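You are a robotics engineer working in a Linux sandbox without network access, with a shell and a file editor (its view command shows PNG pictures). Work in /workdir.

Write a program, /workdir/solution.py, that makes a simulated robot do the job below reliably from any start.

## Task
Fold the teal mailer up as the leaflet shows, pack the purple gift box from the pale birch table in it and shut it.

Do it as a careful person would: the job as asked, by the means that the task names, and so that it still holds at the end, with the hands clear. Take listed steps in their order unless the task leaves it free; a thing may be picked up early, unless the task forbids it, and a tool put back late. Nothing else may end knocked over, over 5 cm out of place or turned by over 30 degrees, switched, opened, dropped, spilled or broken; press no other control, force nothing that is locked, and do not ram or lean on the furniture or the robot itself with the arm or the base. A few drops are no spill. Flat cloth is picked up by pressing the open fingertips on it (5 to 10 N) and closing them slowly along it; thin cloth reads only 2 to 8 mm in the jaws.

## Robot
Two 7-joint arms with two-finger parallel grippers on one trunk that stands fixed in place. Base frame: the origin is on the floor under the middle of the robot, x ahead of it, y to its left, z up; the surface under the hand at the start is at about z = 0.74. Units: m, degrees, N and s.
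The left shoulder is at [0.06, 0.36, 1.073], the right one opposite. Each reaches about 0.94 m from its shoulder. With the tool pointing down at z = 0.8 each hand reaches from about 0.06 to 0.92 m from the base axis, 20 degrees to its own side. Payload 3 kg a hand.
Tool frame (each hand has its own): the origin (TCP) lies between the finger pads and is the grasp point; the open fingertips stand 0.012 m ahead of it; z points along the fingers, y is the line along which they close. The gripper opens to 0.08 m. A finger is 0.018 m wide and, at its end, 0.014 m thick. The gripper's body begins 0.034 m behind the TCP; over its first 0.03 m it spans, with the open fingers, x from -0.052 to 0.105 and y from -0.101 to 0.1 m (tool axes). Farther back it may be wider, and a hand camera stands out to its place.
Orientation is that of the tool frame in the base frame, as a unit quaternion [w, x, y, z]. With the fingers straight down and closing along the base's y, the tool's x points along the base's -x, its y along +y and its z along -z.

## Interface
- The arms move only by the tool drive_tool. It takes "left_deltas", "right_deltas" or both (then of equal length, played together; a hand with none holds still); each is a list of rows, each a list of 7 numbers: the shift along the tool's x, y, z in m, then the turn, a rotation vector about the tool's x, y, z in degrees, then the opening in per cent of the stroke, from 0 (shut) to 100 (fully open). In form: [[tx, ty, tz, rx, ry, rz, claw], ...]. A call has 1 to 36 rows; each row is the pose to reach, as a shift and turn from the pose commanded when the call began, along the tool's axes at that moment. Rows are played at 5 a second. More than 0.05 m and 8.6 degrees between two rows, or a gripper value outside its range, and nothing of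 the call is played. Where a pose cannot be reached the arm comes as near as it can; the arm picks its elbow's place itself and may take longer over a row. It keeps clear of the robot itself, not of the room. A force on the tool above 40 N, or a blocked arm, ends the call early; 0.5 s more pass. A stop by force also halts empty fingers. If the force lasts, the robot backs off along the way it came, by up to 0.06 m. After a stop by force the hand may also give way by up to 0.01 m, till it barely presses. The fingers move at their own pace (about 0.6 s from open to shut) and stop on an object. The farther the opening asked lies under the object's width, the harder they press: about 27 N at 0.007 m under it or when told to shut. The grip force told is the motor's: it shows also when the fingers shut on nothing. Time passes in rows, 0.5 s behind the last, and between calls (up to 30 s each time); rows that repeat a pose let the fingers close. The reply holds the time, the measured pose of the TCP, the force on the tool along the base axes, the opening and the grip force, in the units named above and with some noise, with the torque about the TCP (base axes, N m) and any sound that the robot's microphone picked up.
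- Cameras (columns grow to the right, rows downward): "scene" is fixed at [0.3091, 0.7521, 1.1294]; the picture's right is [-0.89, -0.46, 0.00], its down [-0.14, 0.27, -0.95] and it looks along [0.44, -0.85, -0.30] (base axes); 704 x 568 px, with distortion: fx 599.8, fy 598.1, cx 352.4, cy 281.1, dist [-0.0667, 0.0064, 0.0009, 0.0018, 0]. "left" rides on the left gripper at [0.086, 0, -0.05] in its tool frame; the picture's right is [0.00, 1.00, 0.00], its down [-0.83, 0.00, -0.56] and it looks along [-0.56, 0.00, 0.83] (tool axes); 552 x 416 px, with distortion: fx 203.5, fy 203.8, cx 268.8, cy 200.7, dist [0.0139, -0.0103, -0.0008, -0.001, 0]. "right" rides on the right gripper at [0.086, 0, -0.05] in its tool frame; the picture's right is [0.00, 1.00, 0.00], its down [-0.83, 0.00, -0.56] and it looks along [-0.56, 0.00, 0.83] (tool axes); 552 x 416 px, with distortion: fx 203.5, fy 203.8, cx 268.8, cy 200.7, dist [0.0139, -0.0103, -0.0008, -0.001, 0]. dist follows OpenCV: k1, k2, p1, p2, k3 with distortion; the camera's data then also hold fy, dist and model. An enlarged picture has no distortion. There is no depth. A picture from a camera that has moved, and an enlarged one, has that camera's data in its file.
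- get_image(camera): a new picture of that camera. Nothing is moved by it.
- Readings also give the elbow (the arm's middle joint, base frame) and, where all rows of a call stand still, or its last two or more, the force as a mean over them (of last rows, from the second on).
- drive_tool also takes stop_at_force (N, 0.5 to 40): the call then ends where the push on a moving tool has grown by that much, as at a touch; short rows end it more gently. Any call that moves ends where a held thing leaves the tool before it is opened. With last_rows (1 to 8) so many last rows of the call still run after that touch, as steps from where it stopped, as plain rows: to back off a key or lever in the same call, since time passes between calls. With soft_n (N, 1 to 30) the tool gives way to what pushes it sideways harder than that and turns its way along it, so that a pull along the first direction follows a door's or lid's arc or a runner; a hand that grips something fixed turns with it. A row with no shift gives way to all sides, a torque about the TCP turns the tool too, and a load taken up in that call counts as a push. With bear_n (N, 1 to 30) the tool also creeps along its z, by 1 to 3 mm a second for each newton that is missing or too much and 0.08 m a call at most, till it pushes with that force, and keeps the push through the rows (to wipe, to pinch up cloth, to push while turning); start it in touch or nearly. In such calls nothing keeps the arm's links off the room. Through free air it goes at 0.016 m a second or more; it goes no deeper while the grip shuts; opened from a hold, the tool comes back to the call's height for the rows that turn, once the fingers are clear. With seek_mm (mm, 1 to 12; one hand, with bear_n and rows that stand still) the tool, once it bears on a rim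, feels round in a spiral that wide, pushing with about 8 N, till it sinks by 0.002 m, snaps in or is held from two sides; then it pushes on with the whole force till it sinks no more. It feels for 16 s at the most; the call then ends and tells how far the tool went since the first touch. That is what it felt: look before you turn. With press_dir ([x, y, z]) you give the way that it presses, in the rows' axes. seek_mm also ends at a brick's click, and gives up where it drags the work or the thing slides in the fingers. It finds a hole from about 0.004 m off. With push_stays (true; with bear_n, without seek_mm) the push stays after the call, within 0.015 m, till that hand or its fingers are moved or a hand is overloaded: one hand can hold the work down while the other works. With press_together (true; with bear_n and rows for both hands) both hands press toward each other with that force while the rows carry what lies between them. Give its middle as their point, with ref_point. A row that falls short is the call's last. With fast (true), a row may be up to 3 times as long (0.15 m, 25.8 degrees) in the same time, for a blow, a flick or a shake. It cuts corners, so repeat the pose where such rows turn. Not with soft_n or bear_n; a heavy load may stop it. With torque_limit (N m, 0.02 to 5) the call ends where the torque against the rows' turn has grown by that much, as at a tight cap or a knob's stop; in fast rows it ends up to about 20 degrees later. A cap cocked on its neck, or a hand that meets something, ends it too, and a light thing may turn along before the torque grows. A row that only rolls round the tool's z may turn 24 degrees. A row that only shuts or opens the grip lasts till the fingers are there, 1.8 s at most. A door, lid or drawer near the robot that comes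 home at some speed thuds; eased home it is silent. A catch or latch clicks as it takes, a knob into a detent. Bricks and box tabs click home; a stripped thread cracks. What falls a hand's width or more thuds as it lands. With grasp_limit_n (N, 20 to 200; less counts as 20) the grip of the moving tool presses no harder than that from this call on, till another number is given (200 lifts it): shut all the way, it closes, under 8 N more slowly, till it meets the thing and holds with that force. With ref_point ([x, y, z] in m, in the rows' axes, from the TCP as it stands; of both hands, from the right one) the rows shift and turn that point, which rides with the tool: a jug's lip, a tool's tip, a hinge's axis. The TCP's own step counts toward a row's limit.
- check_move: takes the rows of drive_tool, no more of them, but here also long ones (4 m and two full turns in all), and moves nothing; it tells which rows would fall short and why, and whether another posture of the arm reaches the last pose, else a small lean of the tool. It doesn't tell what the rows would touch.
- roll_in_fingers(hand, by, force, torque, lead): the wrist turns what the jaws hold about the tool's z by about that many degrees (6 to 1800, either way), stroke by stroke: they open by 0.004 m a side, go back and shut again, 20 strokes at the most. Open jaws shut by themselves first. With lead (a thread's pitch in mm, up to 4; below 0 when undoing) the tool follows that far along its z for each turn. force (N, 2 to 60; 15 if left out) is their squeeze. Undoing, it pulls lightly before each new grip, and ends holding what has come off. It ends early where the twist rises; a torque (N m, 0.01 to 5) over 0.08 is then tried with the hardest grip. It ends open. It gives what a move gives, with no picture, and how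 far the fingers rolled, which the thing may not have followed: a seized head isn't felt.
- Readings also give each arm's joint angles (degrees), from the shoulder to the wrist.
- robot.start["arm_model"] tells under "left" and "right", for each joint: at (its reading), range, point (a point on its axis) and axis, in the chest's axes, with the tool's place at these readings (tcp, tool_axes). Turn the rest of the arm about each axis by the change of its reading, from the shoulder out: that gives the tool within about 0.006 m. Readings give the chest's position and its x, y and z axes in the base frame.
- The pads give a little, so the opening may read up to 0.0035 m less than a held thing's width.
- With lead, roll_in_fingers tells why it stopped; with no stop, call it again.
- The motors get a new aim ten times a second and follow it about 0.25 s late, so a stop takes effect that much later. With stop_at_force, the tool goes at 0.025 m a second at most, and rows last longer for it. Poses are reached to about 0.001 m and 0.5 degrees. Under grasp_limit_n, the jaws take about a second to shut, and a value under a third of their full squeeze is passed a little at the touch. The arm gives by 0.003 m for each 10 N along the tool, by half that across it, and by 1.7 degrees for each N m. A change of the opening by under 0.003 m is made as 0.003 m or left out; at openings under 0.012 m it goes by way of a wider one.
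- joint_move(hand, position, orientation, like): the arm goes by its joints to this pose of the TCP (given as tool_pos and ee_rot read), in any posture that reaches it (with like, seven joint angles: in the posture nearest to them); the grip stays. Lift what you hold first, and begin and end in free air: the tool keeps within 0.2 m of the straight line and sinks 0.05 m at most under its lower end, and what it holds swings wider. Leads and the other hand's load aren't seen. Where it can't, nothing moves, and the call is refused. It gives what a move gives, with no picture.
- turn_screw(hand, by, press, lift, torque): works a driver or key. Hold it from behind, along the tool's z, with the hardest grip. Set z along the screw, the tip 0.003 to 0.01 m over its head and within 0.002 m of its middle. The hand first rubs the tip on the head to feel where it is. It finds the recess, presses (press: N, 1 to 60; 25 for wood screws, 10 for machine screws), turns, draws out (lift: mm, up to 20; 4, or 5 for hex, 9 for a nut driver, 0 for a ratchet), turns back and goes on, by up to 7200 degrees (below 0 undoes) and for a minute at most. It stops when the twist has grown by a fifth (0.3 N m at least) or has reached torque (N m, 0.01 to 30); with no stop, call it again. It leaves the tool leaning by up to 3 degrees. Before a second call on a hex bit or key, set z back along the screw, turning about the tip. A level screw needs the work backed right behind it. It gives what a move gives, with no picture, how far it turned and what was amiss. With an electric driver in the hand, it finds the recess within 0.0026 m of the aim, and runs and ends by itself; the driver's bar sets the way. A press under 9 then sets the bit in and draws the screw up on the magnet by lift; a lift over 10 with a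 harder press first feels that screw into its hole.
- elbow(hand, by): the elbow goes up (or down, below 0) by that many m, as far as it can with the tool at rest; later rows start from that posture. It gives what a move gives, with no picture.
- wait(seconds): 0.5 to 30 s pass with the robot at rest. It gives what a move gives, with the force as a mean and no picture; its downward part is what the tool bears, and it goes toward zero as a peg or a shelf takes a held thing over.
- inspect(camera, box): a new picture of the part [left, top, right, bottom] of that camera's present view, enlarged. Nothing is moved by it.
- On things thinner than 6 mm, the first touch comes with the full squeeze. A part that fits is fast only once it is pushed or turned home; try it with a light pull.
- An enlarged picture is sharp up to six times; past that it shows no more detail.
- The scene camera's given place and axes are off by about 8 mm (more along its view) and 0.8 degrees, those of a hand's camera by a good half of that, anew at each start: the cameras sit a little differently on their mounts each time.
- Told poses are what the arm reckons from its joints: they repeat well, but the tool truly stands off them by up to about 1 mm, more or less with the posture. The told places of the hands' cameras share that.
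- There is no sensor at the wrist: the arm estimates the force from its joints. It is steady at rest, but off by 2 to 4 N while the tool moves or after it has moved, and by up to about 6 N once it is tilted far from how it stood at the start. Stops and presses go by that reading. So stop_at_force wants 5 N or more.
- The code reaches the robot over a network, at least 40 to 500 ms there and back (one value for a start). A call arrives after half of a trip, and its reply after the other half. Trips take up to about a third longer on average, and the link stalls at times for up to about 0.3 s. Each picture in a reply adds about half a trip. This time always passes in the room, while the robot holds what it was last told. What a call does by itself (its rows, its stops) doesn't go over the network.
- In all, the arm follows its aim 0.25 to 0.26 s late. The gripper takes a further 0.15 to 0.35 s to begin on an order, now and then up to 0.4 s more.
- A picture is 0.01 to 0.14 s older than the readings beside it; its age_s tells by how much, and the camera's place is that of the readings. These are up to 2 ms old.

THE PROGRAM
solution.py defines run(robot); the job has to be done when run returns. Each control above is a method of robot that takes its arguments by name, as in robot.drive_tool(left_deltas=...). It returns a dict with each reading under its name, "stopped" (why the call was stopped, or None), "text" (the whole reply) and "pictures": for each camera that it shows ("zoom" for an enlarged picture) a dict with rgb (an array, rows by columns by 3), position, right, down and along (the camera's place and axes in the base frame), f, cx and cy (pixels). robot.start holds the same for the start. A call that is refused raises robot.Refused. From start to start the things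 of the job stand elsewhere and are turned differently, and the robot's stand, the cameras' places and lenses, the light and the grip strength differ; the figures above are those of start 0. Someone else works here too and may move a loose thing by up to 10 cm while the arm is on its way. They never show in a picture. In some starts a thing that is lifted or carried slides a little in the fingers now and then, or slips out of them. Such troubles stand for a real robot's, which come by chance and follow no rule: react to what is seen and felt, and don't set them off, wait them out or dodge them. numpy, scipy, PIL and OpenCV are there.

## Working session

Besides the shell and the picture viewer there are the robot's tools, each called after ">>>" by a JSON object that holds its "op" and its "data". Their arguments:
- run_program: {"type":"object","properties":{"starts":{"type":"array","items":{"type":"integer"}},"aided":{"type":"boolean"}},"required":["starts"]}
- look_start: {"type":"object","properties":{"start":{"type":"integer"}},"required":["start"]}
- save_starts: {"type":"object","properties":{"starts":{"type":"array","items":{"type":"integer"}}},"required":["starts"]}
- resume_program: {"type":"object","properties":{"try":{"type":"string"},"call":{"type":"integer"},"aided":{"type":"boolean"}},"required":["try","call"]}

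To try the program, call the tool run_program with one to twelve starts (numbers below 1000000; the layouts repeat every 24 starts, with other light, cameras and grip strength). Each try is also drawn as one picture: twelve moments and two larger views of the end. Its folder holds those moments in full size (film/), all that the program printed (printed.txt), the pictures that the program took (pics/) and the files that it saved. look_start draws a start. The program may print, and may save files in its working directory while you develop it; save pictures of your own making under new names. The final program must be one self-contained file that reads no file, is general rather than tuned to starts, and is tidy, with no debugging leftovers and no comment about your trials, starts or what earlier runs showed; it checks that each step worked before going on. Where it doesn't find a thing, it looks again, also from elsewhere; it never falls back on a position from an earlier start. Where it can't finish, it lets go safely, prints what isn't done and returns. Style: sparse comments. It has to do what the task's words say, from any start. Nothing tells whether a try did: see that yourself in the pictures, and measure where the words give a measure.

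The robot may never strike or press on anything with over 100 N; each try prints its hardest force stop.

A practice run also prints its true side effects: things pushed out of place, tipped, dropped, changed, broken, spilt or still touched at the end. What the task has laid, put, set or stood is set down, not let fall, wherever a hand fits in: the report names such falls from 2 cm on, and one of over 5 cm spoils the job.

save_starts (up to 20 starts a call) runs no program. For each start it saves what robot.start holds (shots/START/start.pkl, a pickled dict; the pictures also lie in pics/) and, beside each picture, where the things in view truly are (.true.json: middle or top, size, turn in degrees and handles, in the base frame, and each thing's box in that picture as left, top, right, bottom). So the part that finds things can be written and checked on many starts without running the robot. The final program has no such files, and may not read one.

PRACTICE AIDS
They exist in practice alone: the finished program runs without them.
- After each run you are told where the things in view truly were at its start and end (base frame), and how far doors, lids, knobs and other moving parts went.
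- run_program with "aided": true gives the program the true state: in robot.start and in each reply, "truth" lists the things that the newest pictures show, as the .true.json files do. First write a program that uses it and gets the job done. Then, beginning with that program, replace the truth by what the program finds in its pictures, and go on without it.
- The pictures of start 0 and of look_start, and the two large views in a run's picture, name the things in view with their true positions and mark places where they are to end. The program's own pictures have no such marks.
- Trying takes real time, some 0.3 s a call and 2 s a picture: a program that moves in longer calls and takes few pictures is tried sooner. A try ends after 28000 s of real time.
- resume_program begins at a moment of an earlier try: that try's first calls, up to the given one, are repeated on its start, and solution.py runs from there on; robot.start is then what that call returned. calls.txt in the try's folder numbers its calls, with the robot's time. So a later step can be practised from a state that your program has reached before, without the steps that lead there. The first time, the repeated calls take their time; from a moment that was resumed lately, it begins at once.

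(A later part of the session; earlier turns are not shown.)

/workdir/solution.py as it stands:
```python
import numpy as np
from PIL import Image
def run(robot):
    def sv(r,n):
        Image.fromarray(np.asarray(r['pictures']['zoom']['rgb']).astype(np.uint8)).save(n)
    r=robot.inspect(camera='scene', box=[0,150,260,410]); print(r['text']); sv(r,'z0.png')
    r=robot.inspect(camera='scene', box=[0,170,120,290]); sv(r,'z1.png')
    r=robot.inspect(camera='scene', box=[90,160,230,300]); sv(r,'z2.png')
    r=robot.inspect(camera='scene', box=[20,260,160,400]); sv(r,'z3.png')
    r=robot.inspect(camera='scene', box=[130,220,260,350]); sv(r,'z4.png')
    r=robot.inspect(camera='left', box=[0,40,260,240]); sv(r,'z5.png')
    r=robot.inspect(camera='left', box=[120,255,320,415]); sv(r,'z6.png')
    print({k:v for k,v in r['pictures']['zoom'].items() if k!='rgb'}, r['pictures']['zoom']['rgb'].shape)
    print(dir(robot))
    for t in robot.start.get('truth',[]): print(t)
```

View /workdir/runs/003_start0/z0.png

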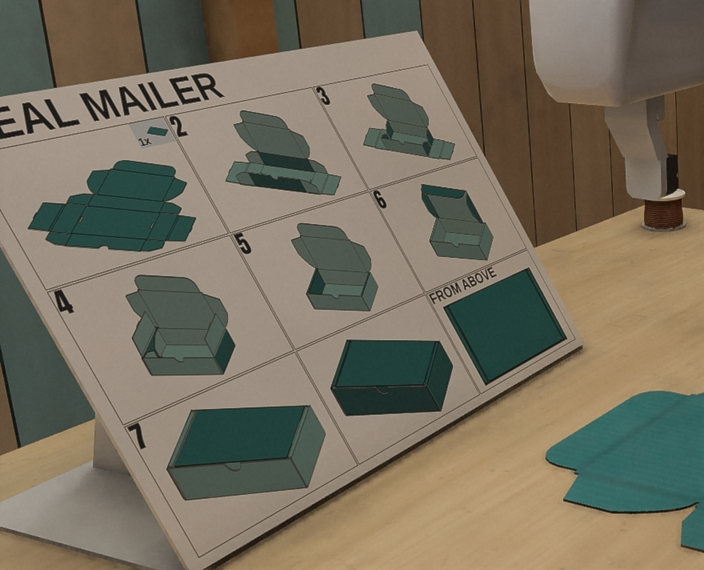

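View /workdir/runs/003_start0/z2.png

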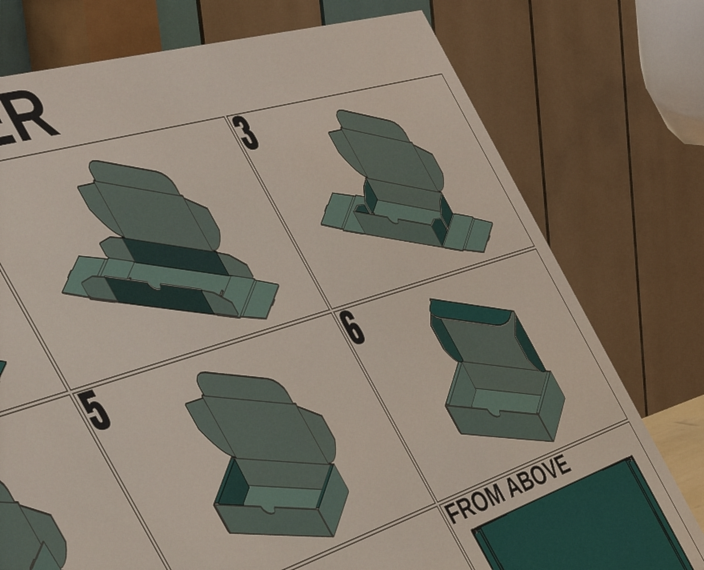

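View /workdir/runs/003_start0/z3.png

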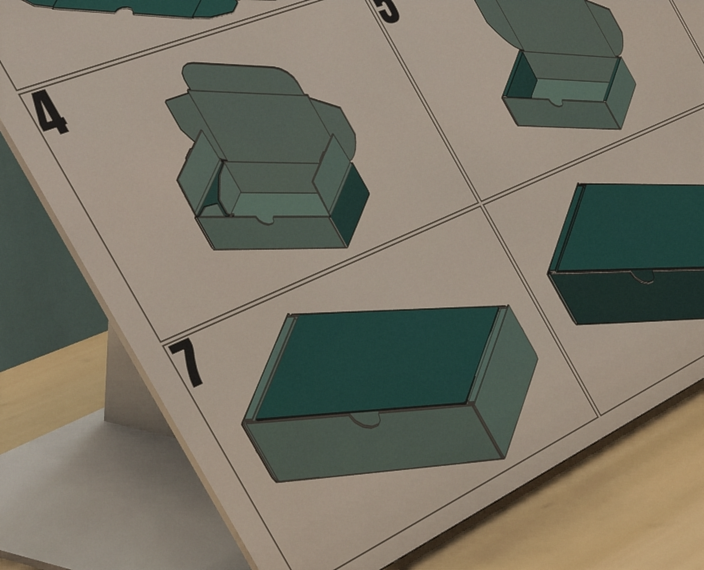

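View /workdir/runs/003_start0/z5.png

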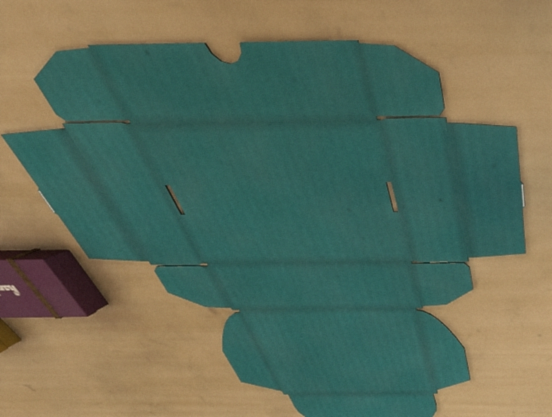

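View /workdir/runs/003_start0/film.png

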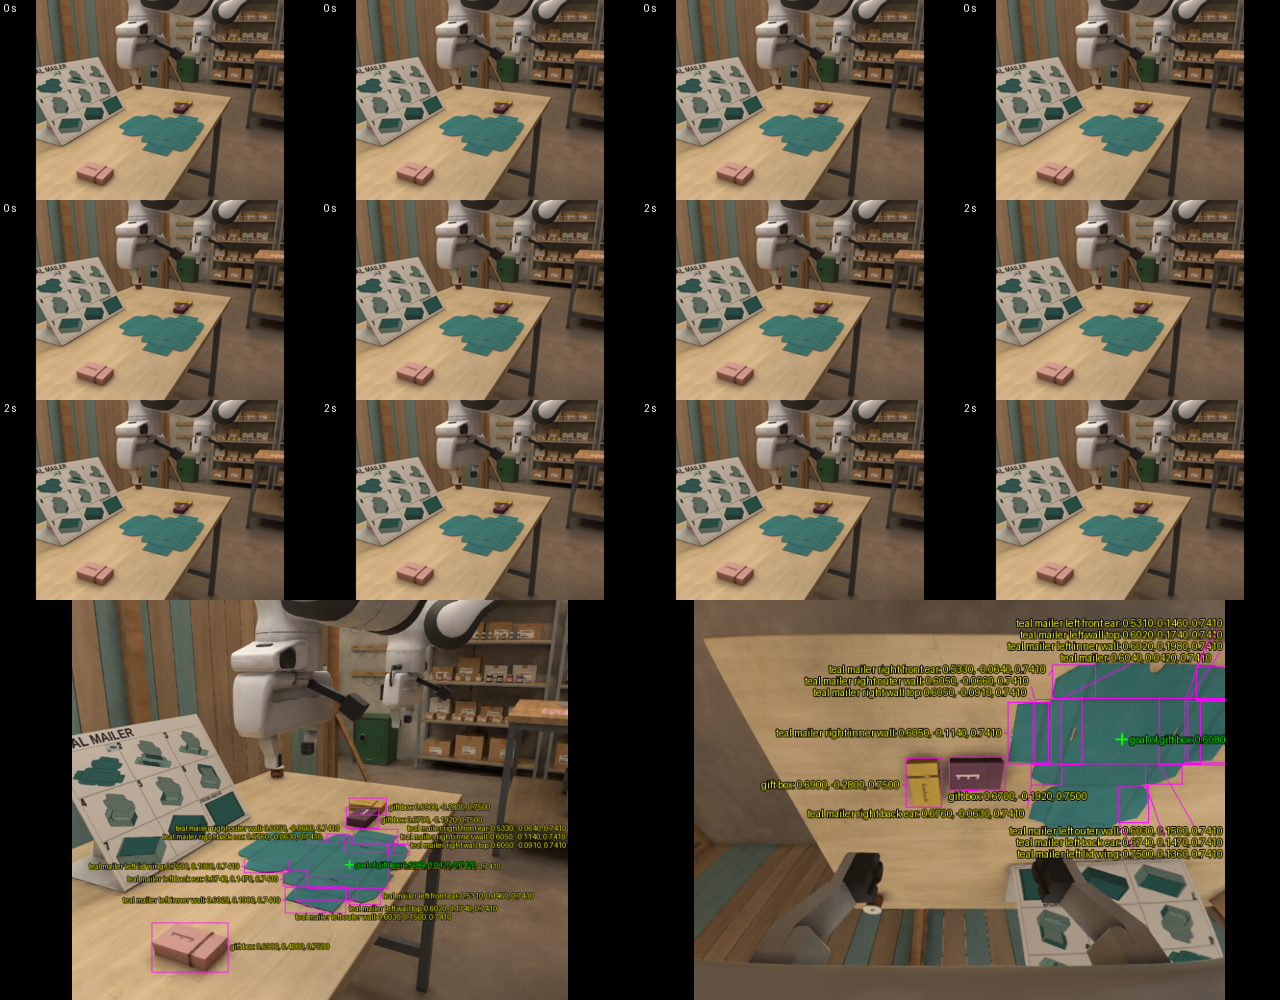

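```bash
cd /workdir; mkdir -p tmp; python3 - <<'EOF'
import cv2, numpy as np, pickle
def rect(p, z=0.741, x0=0.35,x1=1.15,y0=-0.55,y1=0.75,res=0.002):
    xs=np.arange(x1,x0,-res); ys=np.arange(y1,y0,-res)
    X,Y=np.meshgrid(xs,ys,indexing='ij')
    P=np.stack([X,Y,np.full_like(X,z)],-1)-p['position']
    u=P@p['right'];v=P@p['down'];w=P@p['along']
    ok=w>0.05
    x=u/w;y=v/w
    k1,k2,p1,p2,k3=p.get('dist',np.zeros(5))
    r2=x*x+y*y
    ok&=r2<3.2
    f=1+k1*r2+k2*r2*r2
    xd=x*f+2*p1*x*y+p2*(r2+2*x*x); yd=y*f+p1*(r2+2*y*y)+2*p2*x*y
    mx=(xd*p['f']+p['cx']).astype(np.float32); my=(yd*p.get('fy',p['f'])+p['cy']).astype(np.float32)
    mx[~ok]=-10
    return cv2.remap(p['rgb'],mx,my,cv2.INTER_LINEAR)
ims=[]
for s in range(24):
    d=pickle.load(open(f'shots/{s}/start.pkl','rb'))
    a=rect(d['pictures']['left']); b=rect(d['pictures']['right'])
    im=a.copy(); im[:,400:]=b[:,400:]
    cv2.putText(im,str(s),(5,25),0,1,(255,255,0),2)
    ims.append(im)
for k in range(2):
    g=np.vstack([np.hstack(ims[k*12+i*3:k*12+i*3+3]) for i in range(4)])
    cv2.imwrite(f'tmp/lay{k}.png',g[:,:,::-1])
EOF
```

```text
(no output)
```

View /workdir/tmp/lay0.png

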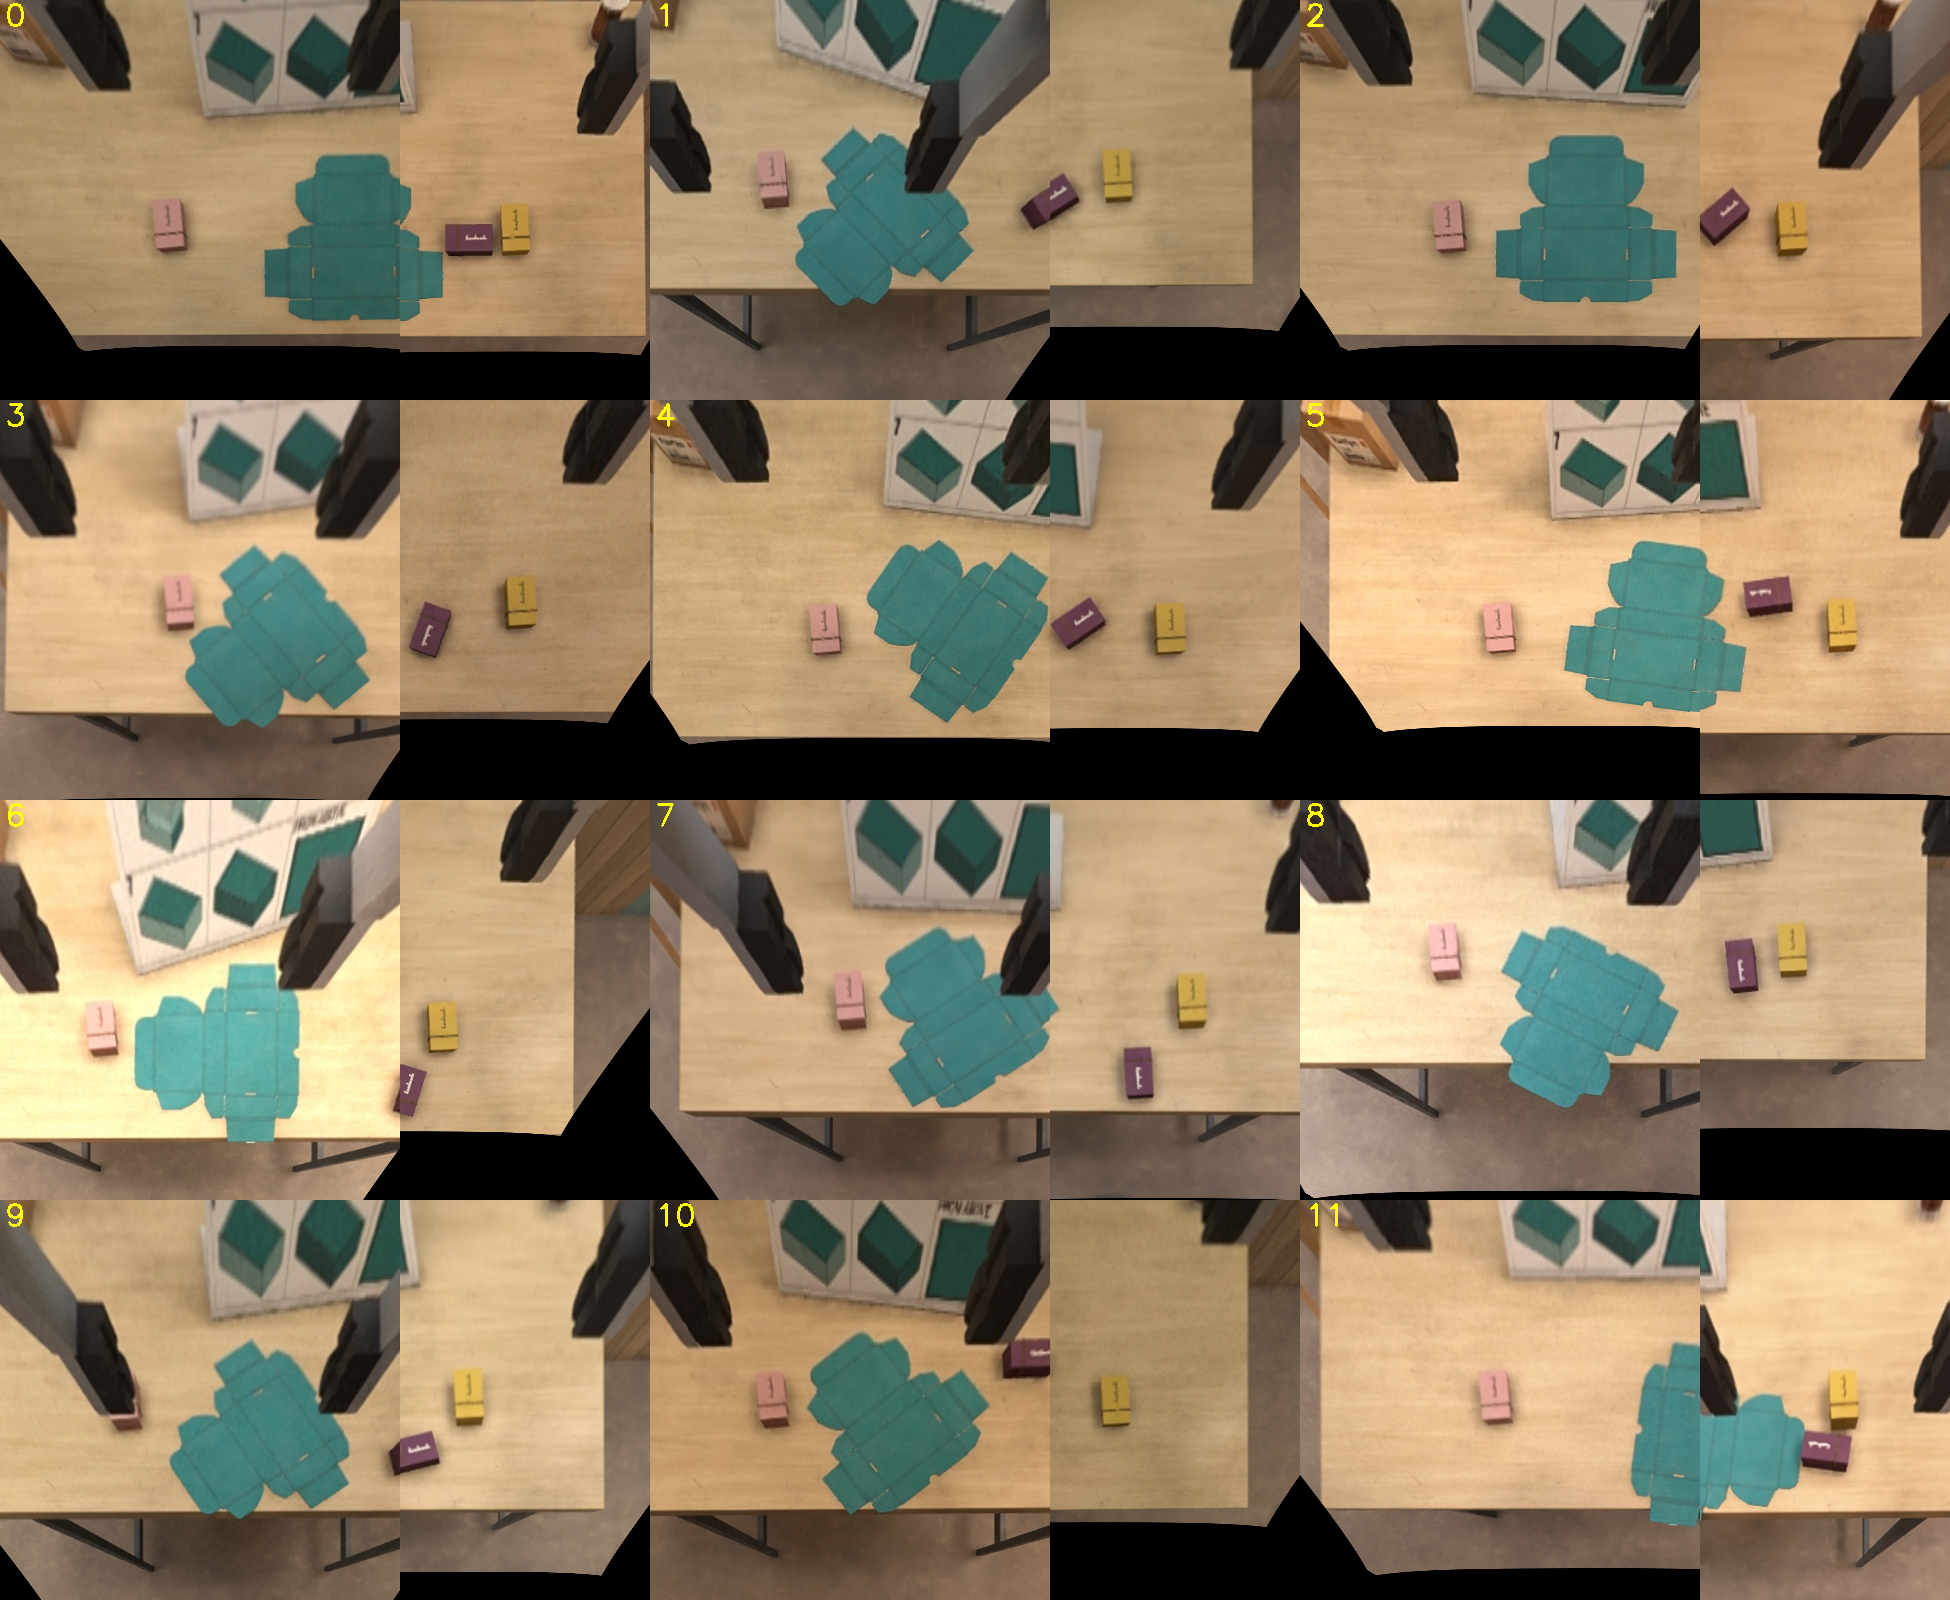

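View /workdir/tmp/lay1.png

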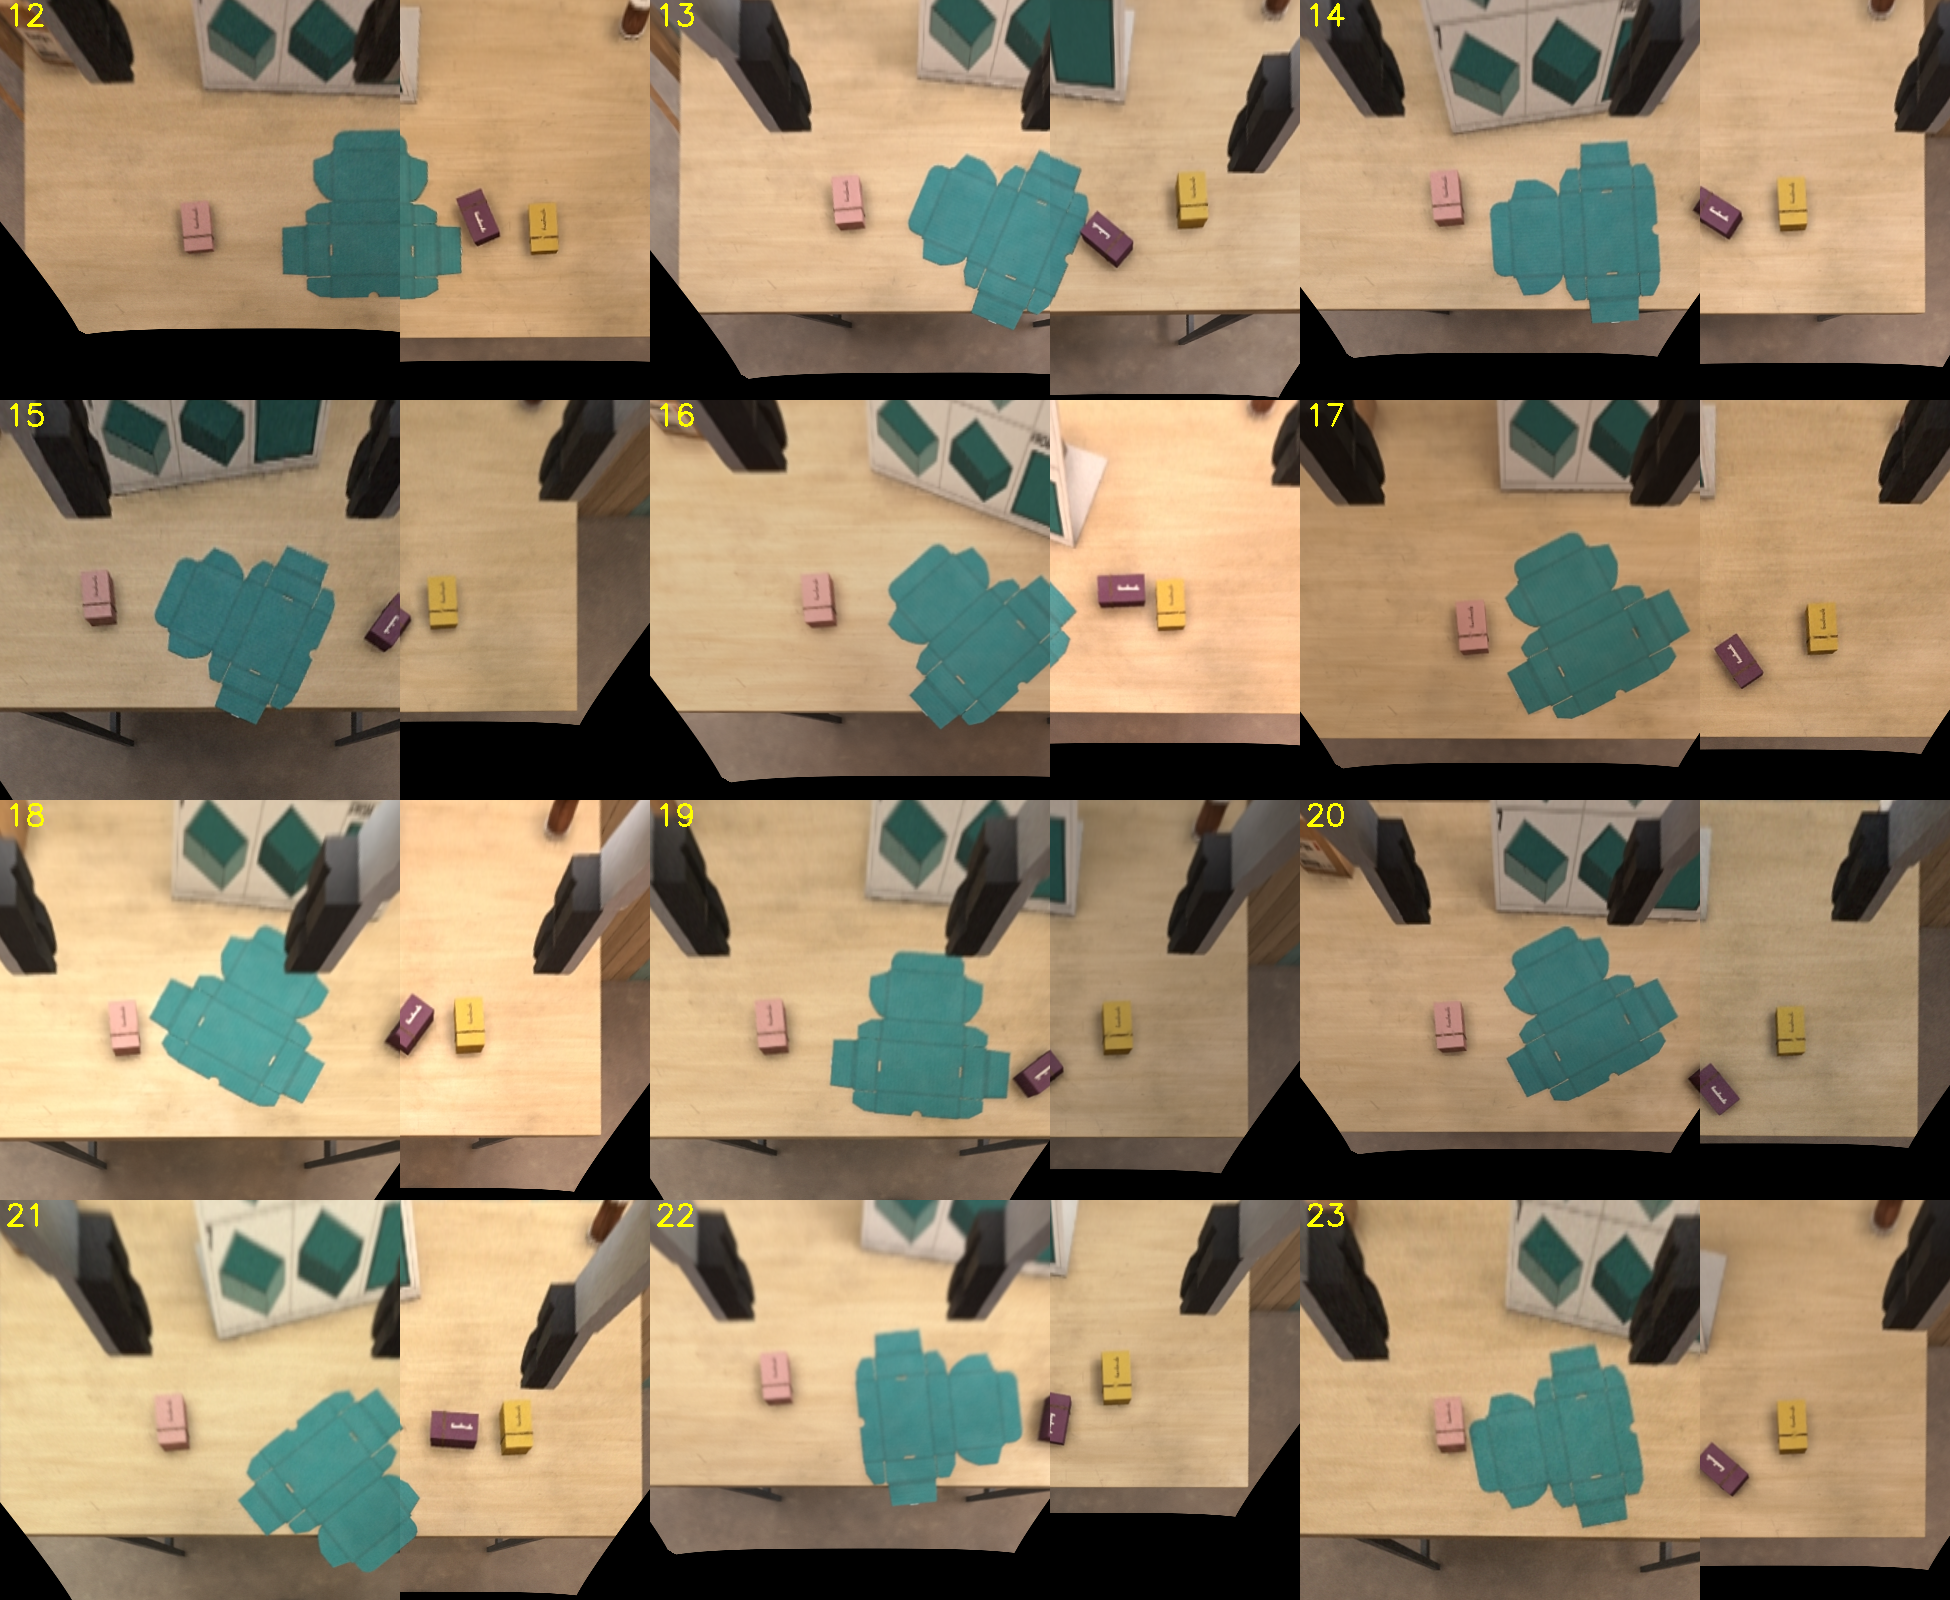

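```bash
cd /workdir; python3 - <<'EOF'
import json,glob,numpy as np, collections
acc=collections.defaultdict(list)
for s in range(24):
    seen={}
    for c in ['scene','left','right']:
        for t in json.load(open(f'/workdir/shots/{s}/pics/000_{c}.true.json'))['things']:
            seen[t['name']]=t
    m=seen['teal mailer']; a=np.radians(m['yaw']); R=np.array([[np.cos(a),-np.sin(a),0],[np.sin(a),np.cos(a),0],[0,0,1]])
    c=np.array(m['centre'])
    for n,t in seen.items():
        if 'pivot' in t:
            acc[n].append(np.r_[R.T@(np.array(t['centre'])-c),R.T@(np.array(t['pivot'])-c),R.T@np.array(t['axis']), R.T@(np.array(t.get('handles',[c])[0])-c)])
        elif n not in('gift box',): acc[n].append(np.r_[R.T@(np.array(t.get('centre',t.get('top')))-c)])
np.set_printoptions(precision=4,suppress=True,linewidth=200)
for n,v in sorted(acc.items()): print(n,len(v),np.mean(v,0))
import pickle
for s in range(24):
    d=pickle.load(open(f'shots/{s}/start.pkl','rb'))
    print(s,d['left_tool_pos'],d['right_tool_pos'],d['pictures']['scene']['position'],d['pictures']['scene']['along'],d['pictures']['scene']['f'],d['pictures']['left']['f'],d['pictures']['left']['rgb'].shape, d['chest position'])
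EOF
```

```text
teal mailer 24 [0. 0. 0.]
teal mailer back wall 20 [ 0.0001  0.0731  0.     -0.      0.0511  0.      0.9999 -0.0009  0.      0.      0.      0.    ]
teal mailer front wall 19 [-0.0002 -0.0727  0.     -0.0003 -0.051   0.     -0.9999  0.0014  0.      0.      0.      0.    ]
teal mailer inside 24 [-0.0001  0.0041  0.001 ]
teal mailer left back ear 21 [-0.105   0.0715  0.     -0.0833  0.0737  0.      0.0014  1.0002  0.     -0.1224  0.0675  0.    ]
teal mailer left front ear 20 [-0.1053 -0.0712  0.     -0.0837 -0.0734  0.      0.0018  1.0001  0.     -0.1226 -0.0673  0.    ]
teal mailer left inner wall 21 [-0.1561  0.0003  0.     -0.1346  0.0002  0.      0.0017  1.      0.     -0.1699  0.0004  0.    ]
teal mailer left lid wing 21 [-0.0931  0.1476  0.     -0.0772  0.1442  0.      0.0013  1.      0.     -0.1052  0.1587  0.    ]
teal mailer left outer wall 21 [-0.108   0.0002  0.     -0.0857  0.0001  0.      0.0019  1.0003  0.      0.      0.      0.    ]
teal mailer left wall top 21 [-0.1324  0.0001  0.     -0.1298  0.0001  0.      0.0017  1.      0.      0.      0.      0.    ]
teal mailer lid 17 [-0.0001  0.1449  0.      0.      0.0949  0.      1.0001  0.0001  0.      0.      0.      0.    ]
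teal mailer right back ear 10 [ 0.1055  0.071   0.      0.0836  0.0733  0.     -0.0032 -0.9997  0.      0.1226  0.0669  0.    ]
teal mailer right front ear 18 [ 0.1049 -0.0715  0.      0.0832 -0.0738  0.     -0.002  -1.      0.      0.1222 -0.0677  0.    ]
teal mailer right inner wall 15 [ 0.1559 -0.0004  0.      0.1344 -0.0003  0.     -0.0027 -0.9998  0.      0.1699 -0.0004  0.    ]
teal mailer right lid wing 10 [ 0.0935  0.1473  0.      0.0778  0.1441  0.     -0.0013 -0.9994  0.      0.1058  0.1585  0.    ]
teal mailer right outer wall 9 [ 0.1079 -0.0001  0.      0.0857 -0.0002  0.     -0.0039 -0.9993  0.      0.      0.      0.    ]
teal mailer right wall top 13 [ 0.1321 -0.0004  0.      0.1298 -0.0003  0.     -0.0037 -0.9998  0.      0.      0.      0.    ]
teal mailer tuck flap 11 [ 0.0005  0.2137  0.      0.0003  0.1947  0.      0.9995 -0.0005  0.      0.0004  0.2248  0.    ]
0 [0.6032, 0.2558, 1.0077] [0.5897, -0.228, 0.9984] [0.3091 0.7521 1.1294] [ 0.4351 -0.8472 -0.3047] 599.8 203.5 (416, 552, 3) [-0.0, -0.0001, 1.0731]
1 [0.4578, 0.4091, 1.0325] [0.6437, -0.1784, 1.0236] [0.4932 1.2982 1.2476] [ 0.2739 -0.9017 -0.3344] 709.1 203.5 (416, 552, 3) [-0.0001, -0.0, 1.0731]
2 [0.6081, 0.3114, 1.0263] [0.4795, -0.0732, 1.0341] [0.1301 0.7217 1.0583] [ 0.6723 -0.6985 -0.245 ] 659.4 203.5 (416, 552, 3) [0.0, 0.0001, 1.0732]
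3 [0.5065, 0.3746, 1.05] [0.6553, -0.1525, 1.0063] [ 0.2575 -0.5551  1.0724] [ 0.5193  0.8189 -0.2444] 709.1 203.5 (416, 552, 3) [0.0001, -0.0, 1.073]
4 [0.6271, 0.3012, 1.0533] [0.6344, -0.1725, 0.9893] [0.2701 0.7562 1.0366] [ 0.5313 -0.825  -0.1926] 686.7 203.5 (416, 552, 3) [-0.0001, -0.0, 1.073]
5 [0.6474, 0.2336, 1.0319] [0.513, -0.2554, 1.0348] [0.2802 0.6418 1.154 ] [ 0.4907 -0.7935 -0.3601] 645.6 203.5 (416, 552, 3) [-0.0001, 0.0, 1.073]
6 [0.4398, 0.4184, 1.0437] [0.6352, -0.0359, 1.0311] [ 0.4276 -0.6668  1.0467] [ 0.1724  0.9632 -0.2062] 694.6 203.5 (416, 552, 3) [-0.0, -0.0001, 1.0727]
7 [0.4541, 0.2524, 1.004] [0.5047, -0.2539, 1.0484] [0.2005 0.6733 1.2612] [ 0.5108 -0.718  -0.4728] 556.4 203.5 (416, 552, 3) [0.0001, -0.0, 1.073]
8 [0.5257, 0.3273, 1.0758] [0.6491, -0.2451, 1.0698] [ 0.2708 -0.5609  1.2277] [ 0.5588  0.7319 -0.39  ] 660.2 203.5 (416, 552, 3) [0.0, 0.0002, 1.0729]
9 [0.4276, 0.3047, 0.9908] [0.5458, -0.1692, 0.9804] [0.3056 0.8488 1.0571] [ 0.4187 -0.8748 -0.2436] 677.6 203.5 (416, 552, 3) [0.0, 0.0001, 1.073]
10 [0.4547, 0.3468, 1.0629] [0.6585, -0.1219, 1.0579] [0.6567 0.9911 1.0524] [ 0.0715 -0.9723 -0.2225] 610.7 203.5 (416, 552, 3) [0.0001, 0.0, 1.073]
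11 [0.5696, 0.2082, 1.0717] [0.445, -0.2884, 0.9746] [ 0.2625 -0.8054  1.0414] [ 0.4473  0.872  -0.1991] 709.1 203.5 (416, 552, 3) [-0.0001, -0.0001, 1.0731]
12 [0.6374, 0.2551, 1.0078] [0.5853, -0.2913, 1.0733] [0.4123 0.784  1.1221] [ 0.3726 -0.8835 -0.2837] 598.2 203.5 (416, 552, 3) [0.0002, 0.0001, 1.0731]
13 [0.5515, 0.2192, 1.0174] [0.5032, -0.2118, 0.9899] [0.6501 0.7444 1.2023] [ 0.0877 -0.9017 -0.4234] 617.5 203.5 (416, 552, 3) [-0.0, 0.0001, 1.0731]
14 [0.5858, 0.334, 0.9933] [0.57, -0.2122, 1.0189] [0.2934 0.7942 1.0673] [ 0.5209 -0.8094 -0.2711] 651.1 203.5 (416, 552, 3) [-0.0002, -0.0001, 1.0732]
15 [0.4819, 0.3005, 1.0733] [0.649, -0.1119, 0.991] [0.1235 0.7307 1.1465] [ 0.6825 -0.6339 -0.3638] 563.7 203.5 (416, 552, 3) [-0.0, 0.0, 1.073]
16 [0.5554, 0.1898, 1.0818] [0.6166, -0.231, 1.0561] [0.4463 0.7707 1.165 ] [ 0.3326 -0.8656 -0.3742] 598.5 203.5 (416, 552, 3) [-0.0002, -0.0001, 1.0731]
17 [0.5719, 0.324, 1.0243] [0.5978, -0.1638, 1.0234] [ 0.2912 -0.9926  1.1195] [ 0.3291  0.9219 -0.2046] 709.1 203.5 (416, 552, 3) [0.0001, 0.0, 1.0729]
18 [0.4452, 0.4117, 1.0623] [0.5127, -0.1144, 0.9792] [0.5604 0.9482 1.1072] [ 0.1673 -0.9361 -0.3093] 637.5 203.5 (416, 552, 3) [0.0, -0.0001, 1.0729]
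19 [0.4911, 0.3648, 1.0209] [0.552, -0.0981, 0.9884] [0.3571 1.2052 1.2367] [ 0.2572 -0.9101 -0.3249] 709.1 203.5 (416, 552, 3) [-0.0, -0.0001, 1.0732]
20 [0.5953, 0.3157, 1.0029] [0.6123, -0.1288, 1.0336] [0.3142 0.8719 1.11  ] [ 0.3827 -0.8761 -0.2933] 607.7 203.5 (416, 552, 3) [-0.0001, -0.0001, 1.073]
21 [0.4832, 0.2401, 1.023] [0.5049, -0.1214, 0.9765] [ 0.2599 -0.9953  1.2367] [ 0.3364  0.8777 -0.3413] 709.1 203.5 (416, 552, 3) [-0.0001, 0.0, 1.0731]
22 [0.6003, 0.3541, 1.0283] [0.6628, -0.1361, 0.9805] [0.6109 1.2067 1.2318] [ 0.1352 -0.938  -0.3192] 709.1 203.5 (416, 552, 3) [-0.0001, 0.0001, 1.0731]
23 [0.4366, 0.3331, 1.0692] [0.5642, -0.1907, 1.0105] [0.565  0.9012 1.0402] [ 0.1438 -0.961  -0.2362] 662.8 203.5 (416, 552, 3) [-0.0001, -0.0001, 1.0731]
```

```bash
cd /workdir; mkdir -p dev; cat > dev/lib0.py <<'EOF'
import numpy as np, time
from PIL import Image
from scipy.spatial.transform import Rotation as Rot, Slerp
np.set_printoptions(precision=4, suppress=True, linewidth=200)
H = ('left', 'right')
def q2R(q): return Rot.from_quat([q[1], q[2], q[3], q[0]]).as_matrix()
def rv(v): return Rot.from_rotvec(np.radians(v)).as_matrix()
def unit(v): v = np.asarray(v, float); return v / np.linalg.norm(v)
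def frame(z, x):
    z = unit(z); x = np.asarray(x, float); x = unit(x - z * (x @ z))
    return np.column_stack([x, np.cross(z, x), z])
DOWN = frame([0, 0, -1], [-1, 0, 0])
class Bot:
    def __init__(s, robot):
        s.r = robot; s.last = robot.start; s.cmd = {}; s.grip = {}; s.n = 0
        for h in H: s.sync(h); s.grip[h] = min(100, 100 * robot.start[h + '_width'] / 0.08)
    def pose(s, h): return np.array(s.last[h + '_tool_pos']), q2R(s.last[h + '_ee_rot'])
    def sync(s, h): s.cmd[h] = s.pose(h)
    def F(s, h): return np.array(s.last[h + '_wrist_force'])
    def line(s, h, way, v=0.04, w=8.0):
        p0, R0 = s.cmd[h]; g0 = s.grip[h]; rows = []
        for item in way:
            p, R, g = (list(item) + [None, None])[:3]
            p = p0 if p is None else np.asarray(p, float); R = R0 if R is None else R; g = g0 if g is None else g
            d = Rot.from_matrix(R0.T @ R).as_rotvec()
            n = max(1, int(np.ceil(max(np.linalg.norm(p - p0) / v, np.degrees(np.linalg.norm(d)) / w) - 1e-6)))
            for i in range(1, n + 1):
                t = i / n
                rows.append((p0 + t * (p - p0), R0 @ Rot.from_rotvec(t * d).as_matrix(), g))
            p0, R0, g0 = p, R, g
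        return rows
    def play(s, rows, **kw):
        n = max(len(r) for r in rows.values())
        rows = {h: r + [r[-1]] * (n - len(r)) for h, r in rows.items()}
        for k in range(0, n, 36):
            a = {}
            for h, r in rows.items():
                p0, R0 = s.cmd[h]
                a[h + '_deltas'] = [[*map(float, R0.T @ (p - p0)), *map(float, np.degrees(Rot.from_matrix(R0.T @ R).as_rotvec())), float(g)] for p, R, g in r[k:k + 36]]
            t = time.time()
            s.last = s.r.drive_tool(**a, **kw); s.n += 1
            for h, r in rows.items():
                p, R, g = r[k:k + 36][-1]; s.cmd[h] = (p, R); s.grip[h] = g
            if s.last['stopped'] or 'bear_n' in kw:
                for h in rows: s.sync(h)
            print(f"#{s.n} t={s.last['time_s']} real={time.time()-t:.1f}", *[f"{h[0]} p={s.pose(h)[0]} err={1000*(s.pose(h)[0]-rows[h][min(n-1,k+35)][0]).round(4)} F={s.F(h)} w={s.last[h+'_width']}" for h in rows], s.last['stopped'] or '')
            extra = [l for l in s.last['text'].split('\n') if not l.startswith(('left_', 'right_', 'time_s', 'chest'))]
            if extra: print('   >', ' | '.join(extra)[:500])
            if s.last['stopped']: return False
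        return True
    def go(s, h, *way, v=0.04, w=8.0, **kw): return s.play({h: s.line(h, way, v, w)}, **kw)
    def both(s, lw, rw, v=0.04, w=8.0, **kw): return s.play({'left': s.line('left', lw, v, w), 'right': s.line('right', rw, v, w)}, **kw)
    def snap(s, cam, name, box=None):
        r = s.r.inspect(camera=cam, box=[int(b) for b in box]) if box is not None else s.r.get_image(camera=cam)
        p = r['pictures']['zoom' if box is not None else cam]
        Image.fromarray(np.asarray(p['rgb']).astype(np.uint8)).save(name + '.png')
        s.tr = r.get('truth'); return p
    def angles(s, tr=None):
        tr = tr or s.tr or []
        print('   ANG', {t['name'].replace('teal mailer ', ''): t['now'] for t in tr if 'now' in t and abs(t['now']) > 0.4}, [(t['centre'], t['yaw'], t['tilt']) for t in tr if t['name'] == 'teal mailer'], 'seen', len(tr))
def project(p, P):
    d = np.asarray(P) - p['position']; w = d @ p['along']
    return np.array([p['cx'] + p['f'] * (d @ p['right']) / w, p['cy'] + p['f'] * (d @ p['down']) / w])
def zoom_at(b, cam, P, half, name):
    p = b.r.start['pictures']['scene'] if cam == 'scene' and 'scene' in b.r.start.get('pictures', {}) else b.r.get_image(camera=cam)['pictures'][cam]
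    u, v = project(p, P); h, w = p['rgb'].shape[:2]; hv = half * h / w
    u = np.clip(u, half, w - half); v = np.clip(v, hv, h - hv)
    return b.snap(cam, name, [u - half, v - hv, u + half, v + hv])
EOF
cat > dev/e1.py <<'EOF'
def run(robot):
    b = Bot(robot)
    # look at the fingers from the scene camera
    b.go('left', ([0.5, 0.45, 0.95], DOWN, 100))
    print(b.last['text']); print(list(b.last.keys()), list(b.last.get('pictures',{}).keys()))
    sc = robot.start['pictures']['scene']
    P = sc['position'] + 0.38 * sc['along'] + np.array([0,0,-0.06])
    Rf = frame([0,0,-1], -sc['along'])
    b.go('left', (P, frame([0,0,-1],[-0.457,0.89,0]), 100))
    b.snap('scene','a0'); zoom_at(b,'scene',P+[0,0,0.02],110,'a1')
    b.go('left', (P, None, 0),(P,None,0),(P,None,0),(P,None,0))
    zoom_at(b,'scene',P+[0,0,0.01],60,'a2')
    b.go('left', (P, frame([0,0,-1],[-0.89,-0.457,0]), 0))
    b.snap('scene','a3'); zoom_at(b,'scene',P+[0,0,0.01],60,'a4')
    b.snap('left','a5')
    # view of the blank from above
    b.go('left', ([0.66,0.3,0.98], DOWN, 100))
    b.go('left', ([0.66,0.042,0.98], DOWN, 100)) if False else None
    b.go('right', ([0.6,-0.4,1.0], DOWN, 100))
    b.go('left', ([0.62,0.042,0.93], rv([0,25,0])@DOWN, 100))
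    p=b.snap('left','a6'); b.angles()
    import pickle; pickle.dump(p,open('a6.pkl','wb'))
    for i,(bx) in enumerate([[130,60,280,173],[270,60,420,173],[130,160,280,273],[270,160,420,273]]):
        p=b.snap('left',f'a7{i}',bx); pickle.dump(p,open(f'a7{i}.pkl','wb'))
EOF
cat dev/lib0.py dev/e1.py > solution.py
```

```text
(no output)
```

>>> {"op": "run_program", "data": {"starts": [0], "aided": true}}

```text
start 0: the program ran to its end; ended at 18 s after 18 calls; force stops 0; side effects: none; picture: runs/004_start0/film.png
truly, at the start (base frame, m): teal mailer middle [0.604, 0.042, 0.741], turned -89.0 degrees; gift box middle [0.67, -0.192, 0.75], turned -89.0 degrees; teal mailer inside top [0.608, 0.042, 0.742], turned -89.0 degrees; gift box middle [0.69, -0.28, 0.75], turned 3.0 degrees; teal mailer left inner wall middle [0.602, 0.198, 0.741], turned to 0.0 degrees (shut 90.0, open 0.0); teal mailer left wall top middle [0.602, 0.174, 0.741], turned to 0.0 degrees (shut 90.0, open 0.0); teal mailer right inner wall middle [0.605, -0.114, 0.741], turned to 0.0 degrees (shut 90.0, open 0.0); teal mailer left outer wall middle [0.603, 0.15, 0.741], turned to -0.0 degrees (shut 90.0, open 0.0); teal mailer right wall top middle [0.605, -0.091, 0.741], turned to 0.0 degrees (shut 90.0, open 0.0); teal mailer left back ear middle [0.674, 0.147, 0.741], turned to 0.0 degrees (shut 90.0, open 0.0); teal mailer left front ear middle [0.531, 0.146, 0.741], turned to -0.0 degrees (shut 90.0, open 0.0); teal mailer right outer wall middle [0.605, -0.066, 0.741], turned to -0.0 degrees (shut 90.0, open 0.0); gift box middle [0.69, 0.4, 0.75], turned 5.0 degrees; teal mailer right front ear middle [0.533, -0.064, 0.741], turned to -0.0 degrees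 (shut 90.0, open 0.0); teal mailer right back ear middle [0.676, -0.063, 0.741], turned to 0.0 degrees (shut 90.0, open 0.0); teal mailer left lid wing middle [0.75, 0.136, 0.741], turned to 0.0 degrees (shut 90.0, open 0.0)
truly, at the end (base frame, m): teal mailer middle [0.604, 0.042, 0.741], turned -89.0 degrees; gift box middle [0.67, -0.192, 0.75], turned -89.0 degrees; teal mailer inside top [0.608, 0.042, 0.742], turned -89.0 degrees; teal mailer back wall middle [0.677, 0.042, 0.741], turned to -0.0 degrees (shut 90.0, open 0.0); teal mailer front wall middle [0.531, 0.041, 0.741], turned to 0.0 degrees (shut 90.0, open 0.0); teal mailer left outer wall middle [0.603, 0.15, 0.741], turned to -0.0 degrees (shut 90.0, open 0.0); teal mailer right outer wall middle [0.605, -0.066, 0.741], turned to -0.0 degrees (shut 90.0, open 0.0); teal mailer left back ear middle [0.674, 0.147, 0.741], turned to 0.0 degrees (shut 90.0, open 0.0); teal mailer right back ear middle [0.676, -0.063, 0.741], turned to 0.0 degrees (shut 90.0, open 0.0); teal mailer lid middle [0.749, 0.043, 0.741], turned to -0.0 degrees (shut 90.0, open 0.0); teal mailer left wall top middle [0.602, 0.174, 0.741], turned to 0.0 degrees (shut 90.0, open 0.0); teal mailer right wall top middle [0.605, -0.091, 0.741], turned to 0.0 degrees (shut 90.0, open 0.0); teal mailer left front ear middle [0.531, 0.146, 0.741], turned to -0.0 degrees (shut 90.0, open 0.0); teal mailer right front ear middle [0.533, -0.064, 0.741], turned to -0.0 degrees (shut 90.0, open 0.0); teal mailer left inner wall middle [0.602, 0.198, 0.741], turned to 0.0 degrees (shut 90.0, open 0.0); teal mailer right inner wall middle [0.605, -0.114, 0.741], turned to 0.0 degrees (shut 90.0, open 0.0)
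truly, parts that move: teal mailer left inner wall turns from 90 (shut) to 0 (open) degrees: 0 at the start, 0 to 0 on the way, 0 at the end; teal mailer left wall top turns from 90 (shut) to 0 (open) degrees: 0 at the start, 0 to 0 on the way, 0 at the end; teal mailer right inner wall turns from 90 (shut) to 0 (open) degrees: 0 at the start, 0 to 0 on the way, 0 at the end; teal mailer left outer wall turns from 90 (shut) to 0 (open) degrees: -0 at the start, -0 to -0 on the way, -0 at the end; teal mailer right wall top turns from 90 (shut) to 0 (open) degrees: 0 at the start, 0 to 0 on the way, 0 at the end; teal mailer left back ear turns from 90 (shut) to 0 (open) degrees: 0 at the start, 0 to 0 on the way, 0 at the end; teal mailer left front ear turns from 90 (shut) to 0 (open) degrees: -0 at the start, -0 to -0 on the way, -0 at the end; teal mailer right outer wall turns from 90 (shut) to 0 (open) degrees: -0 at the start, -0 to -0 on the way, -0 at the end
#1 t=1.8 real=0.9 l p=[0.4997 0.4502 0.9501] err=[-0.3  0.2  0.1] F=[ 1.3  0.2 -0.7] w=0.0799 
   > left joints allow a turn about the tool's z of: [200.0, -130.0]
time_s: 1.8
left_tool_pos: [0.4997, 0.4502, 0.9501]
left_ee_rot: [0.001, 0.001, 1.0, -0.002]
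left_wrist_force: [1.3, 0.2, -0.7]
left_moment: [0.11, -0.03, 0.05]
left_width: 0.0799
left_finger_force: 0.0
left_joint angles: [-5.5, -6.1, -6.2, 145.6, -0.7, 40.4, -11.2]
left_elbow: [0.107, 0.374, 1.3961]
right_tool_pos: [0.5897, -0.228, 0.9985]
right_ee_rot: [0.0, -0.001, 1.0, 0.0]
right_wrist_force: [-0.5, 0.6, -0.2]
right_moment: [-0.11, 0.11, 0.02]
right_width: 0.0799
right_finger_force: 0.0
right_joint angles: [9.5, 4.5, 4.6, 124.3, -0.5, 51.3, 14.3]
right_elbow: [0.164, -0.3358, 1.3822]
left joints allow a turn about the tool's z of: [200.0, -130.0]
chest position: [-0.0, -0.0003, 1.0731]
chest axes: [[1.0, 0.0001, 0.0], [-0.0001, 1.0, 0.0002], [0.0, -0.0002, 1.0]]
['stopped', 'text', 'time_s', 'left_tool_pos', 'left_ee_rot', 'left_wrist_force', 'left_moment', 'left_width', 'left_finger_force', 'left_joint angles', 'left_elbow', 'right_tool_pos', 'right_ee_rot', 'right_wrist_force', 'right_moment', 'right_width', 'right_finger_force', 'right_joint angles', 'right_elbow', "left joints allow a turn about the tool's z of", 'chest position', 'chest axes', 'truth', 'pictures'] []
#2 t=4.0 real=1.2 l p=[0.4743 0.4298 0.9535] err=[-0.1 -0.4 -0.1] F=[ 0.2  1.4 -1.8] w=0.0799 
   > left joints allow a turn about the tool's z of: [140.0, -190.0]
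#3 t=7.1 real=1.3 l p=[0.4745 0.4299 0.9534] err=[ 0.1 -0.3 -0.2] F=[-0.6  1.5 -1.6] w=0.0 
   > left joints allow a turn about the tool's z of: [140.0, -190.0]
#4 t=10.5 real=1.8 l p=[0.4744 0.4298 0.9534] err=[-0.  -0.4 -0.2] F=[ 0.   0.5 -1.3] w=0.0 
   > left joints allow a turn about the tool's z of: [230.0, -100.0]
#5 t=13.3 real=1.0 l p=[0.6605 0.2993 0.9803] err=[ 0.5 -0.7  0.3] F=[-0.6  1.1 -1.8] w=0.0799 
   > left joints allow a turn about the tool's z of: [220.0, -110.0]
#6 t=14.9 real=0.8 r p=[ 0.6002 -0.4004  0.9997] err=[ 0.2 -0.4 -0.3] F=[-0.4  1.3  0.2] w=0.0799 
   > right joints allow a turn about the tool's z of: [120.0, -200.0]
#7 t=16.9 real=1.0 l p=[0.6201 0.0425 0.9305] err=[0.1 0.5 0.5] F=[ 1.2  0.2 -0.8] w=0.0799 
   > left joints allow a turn about the tool's z of: [260.0, -100.0]
   ANG {} [([0.604, 0.042, 0.741], -89.0, 0)] seen 16
```

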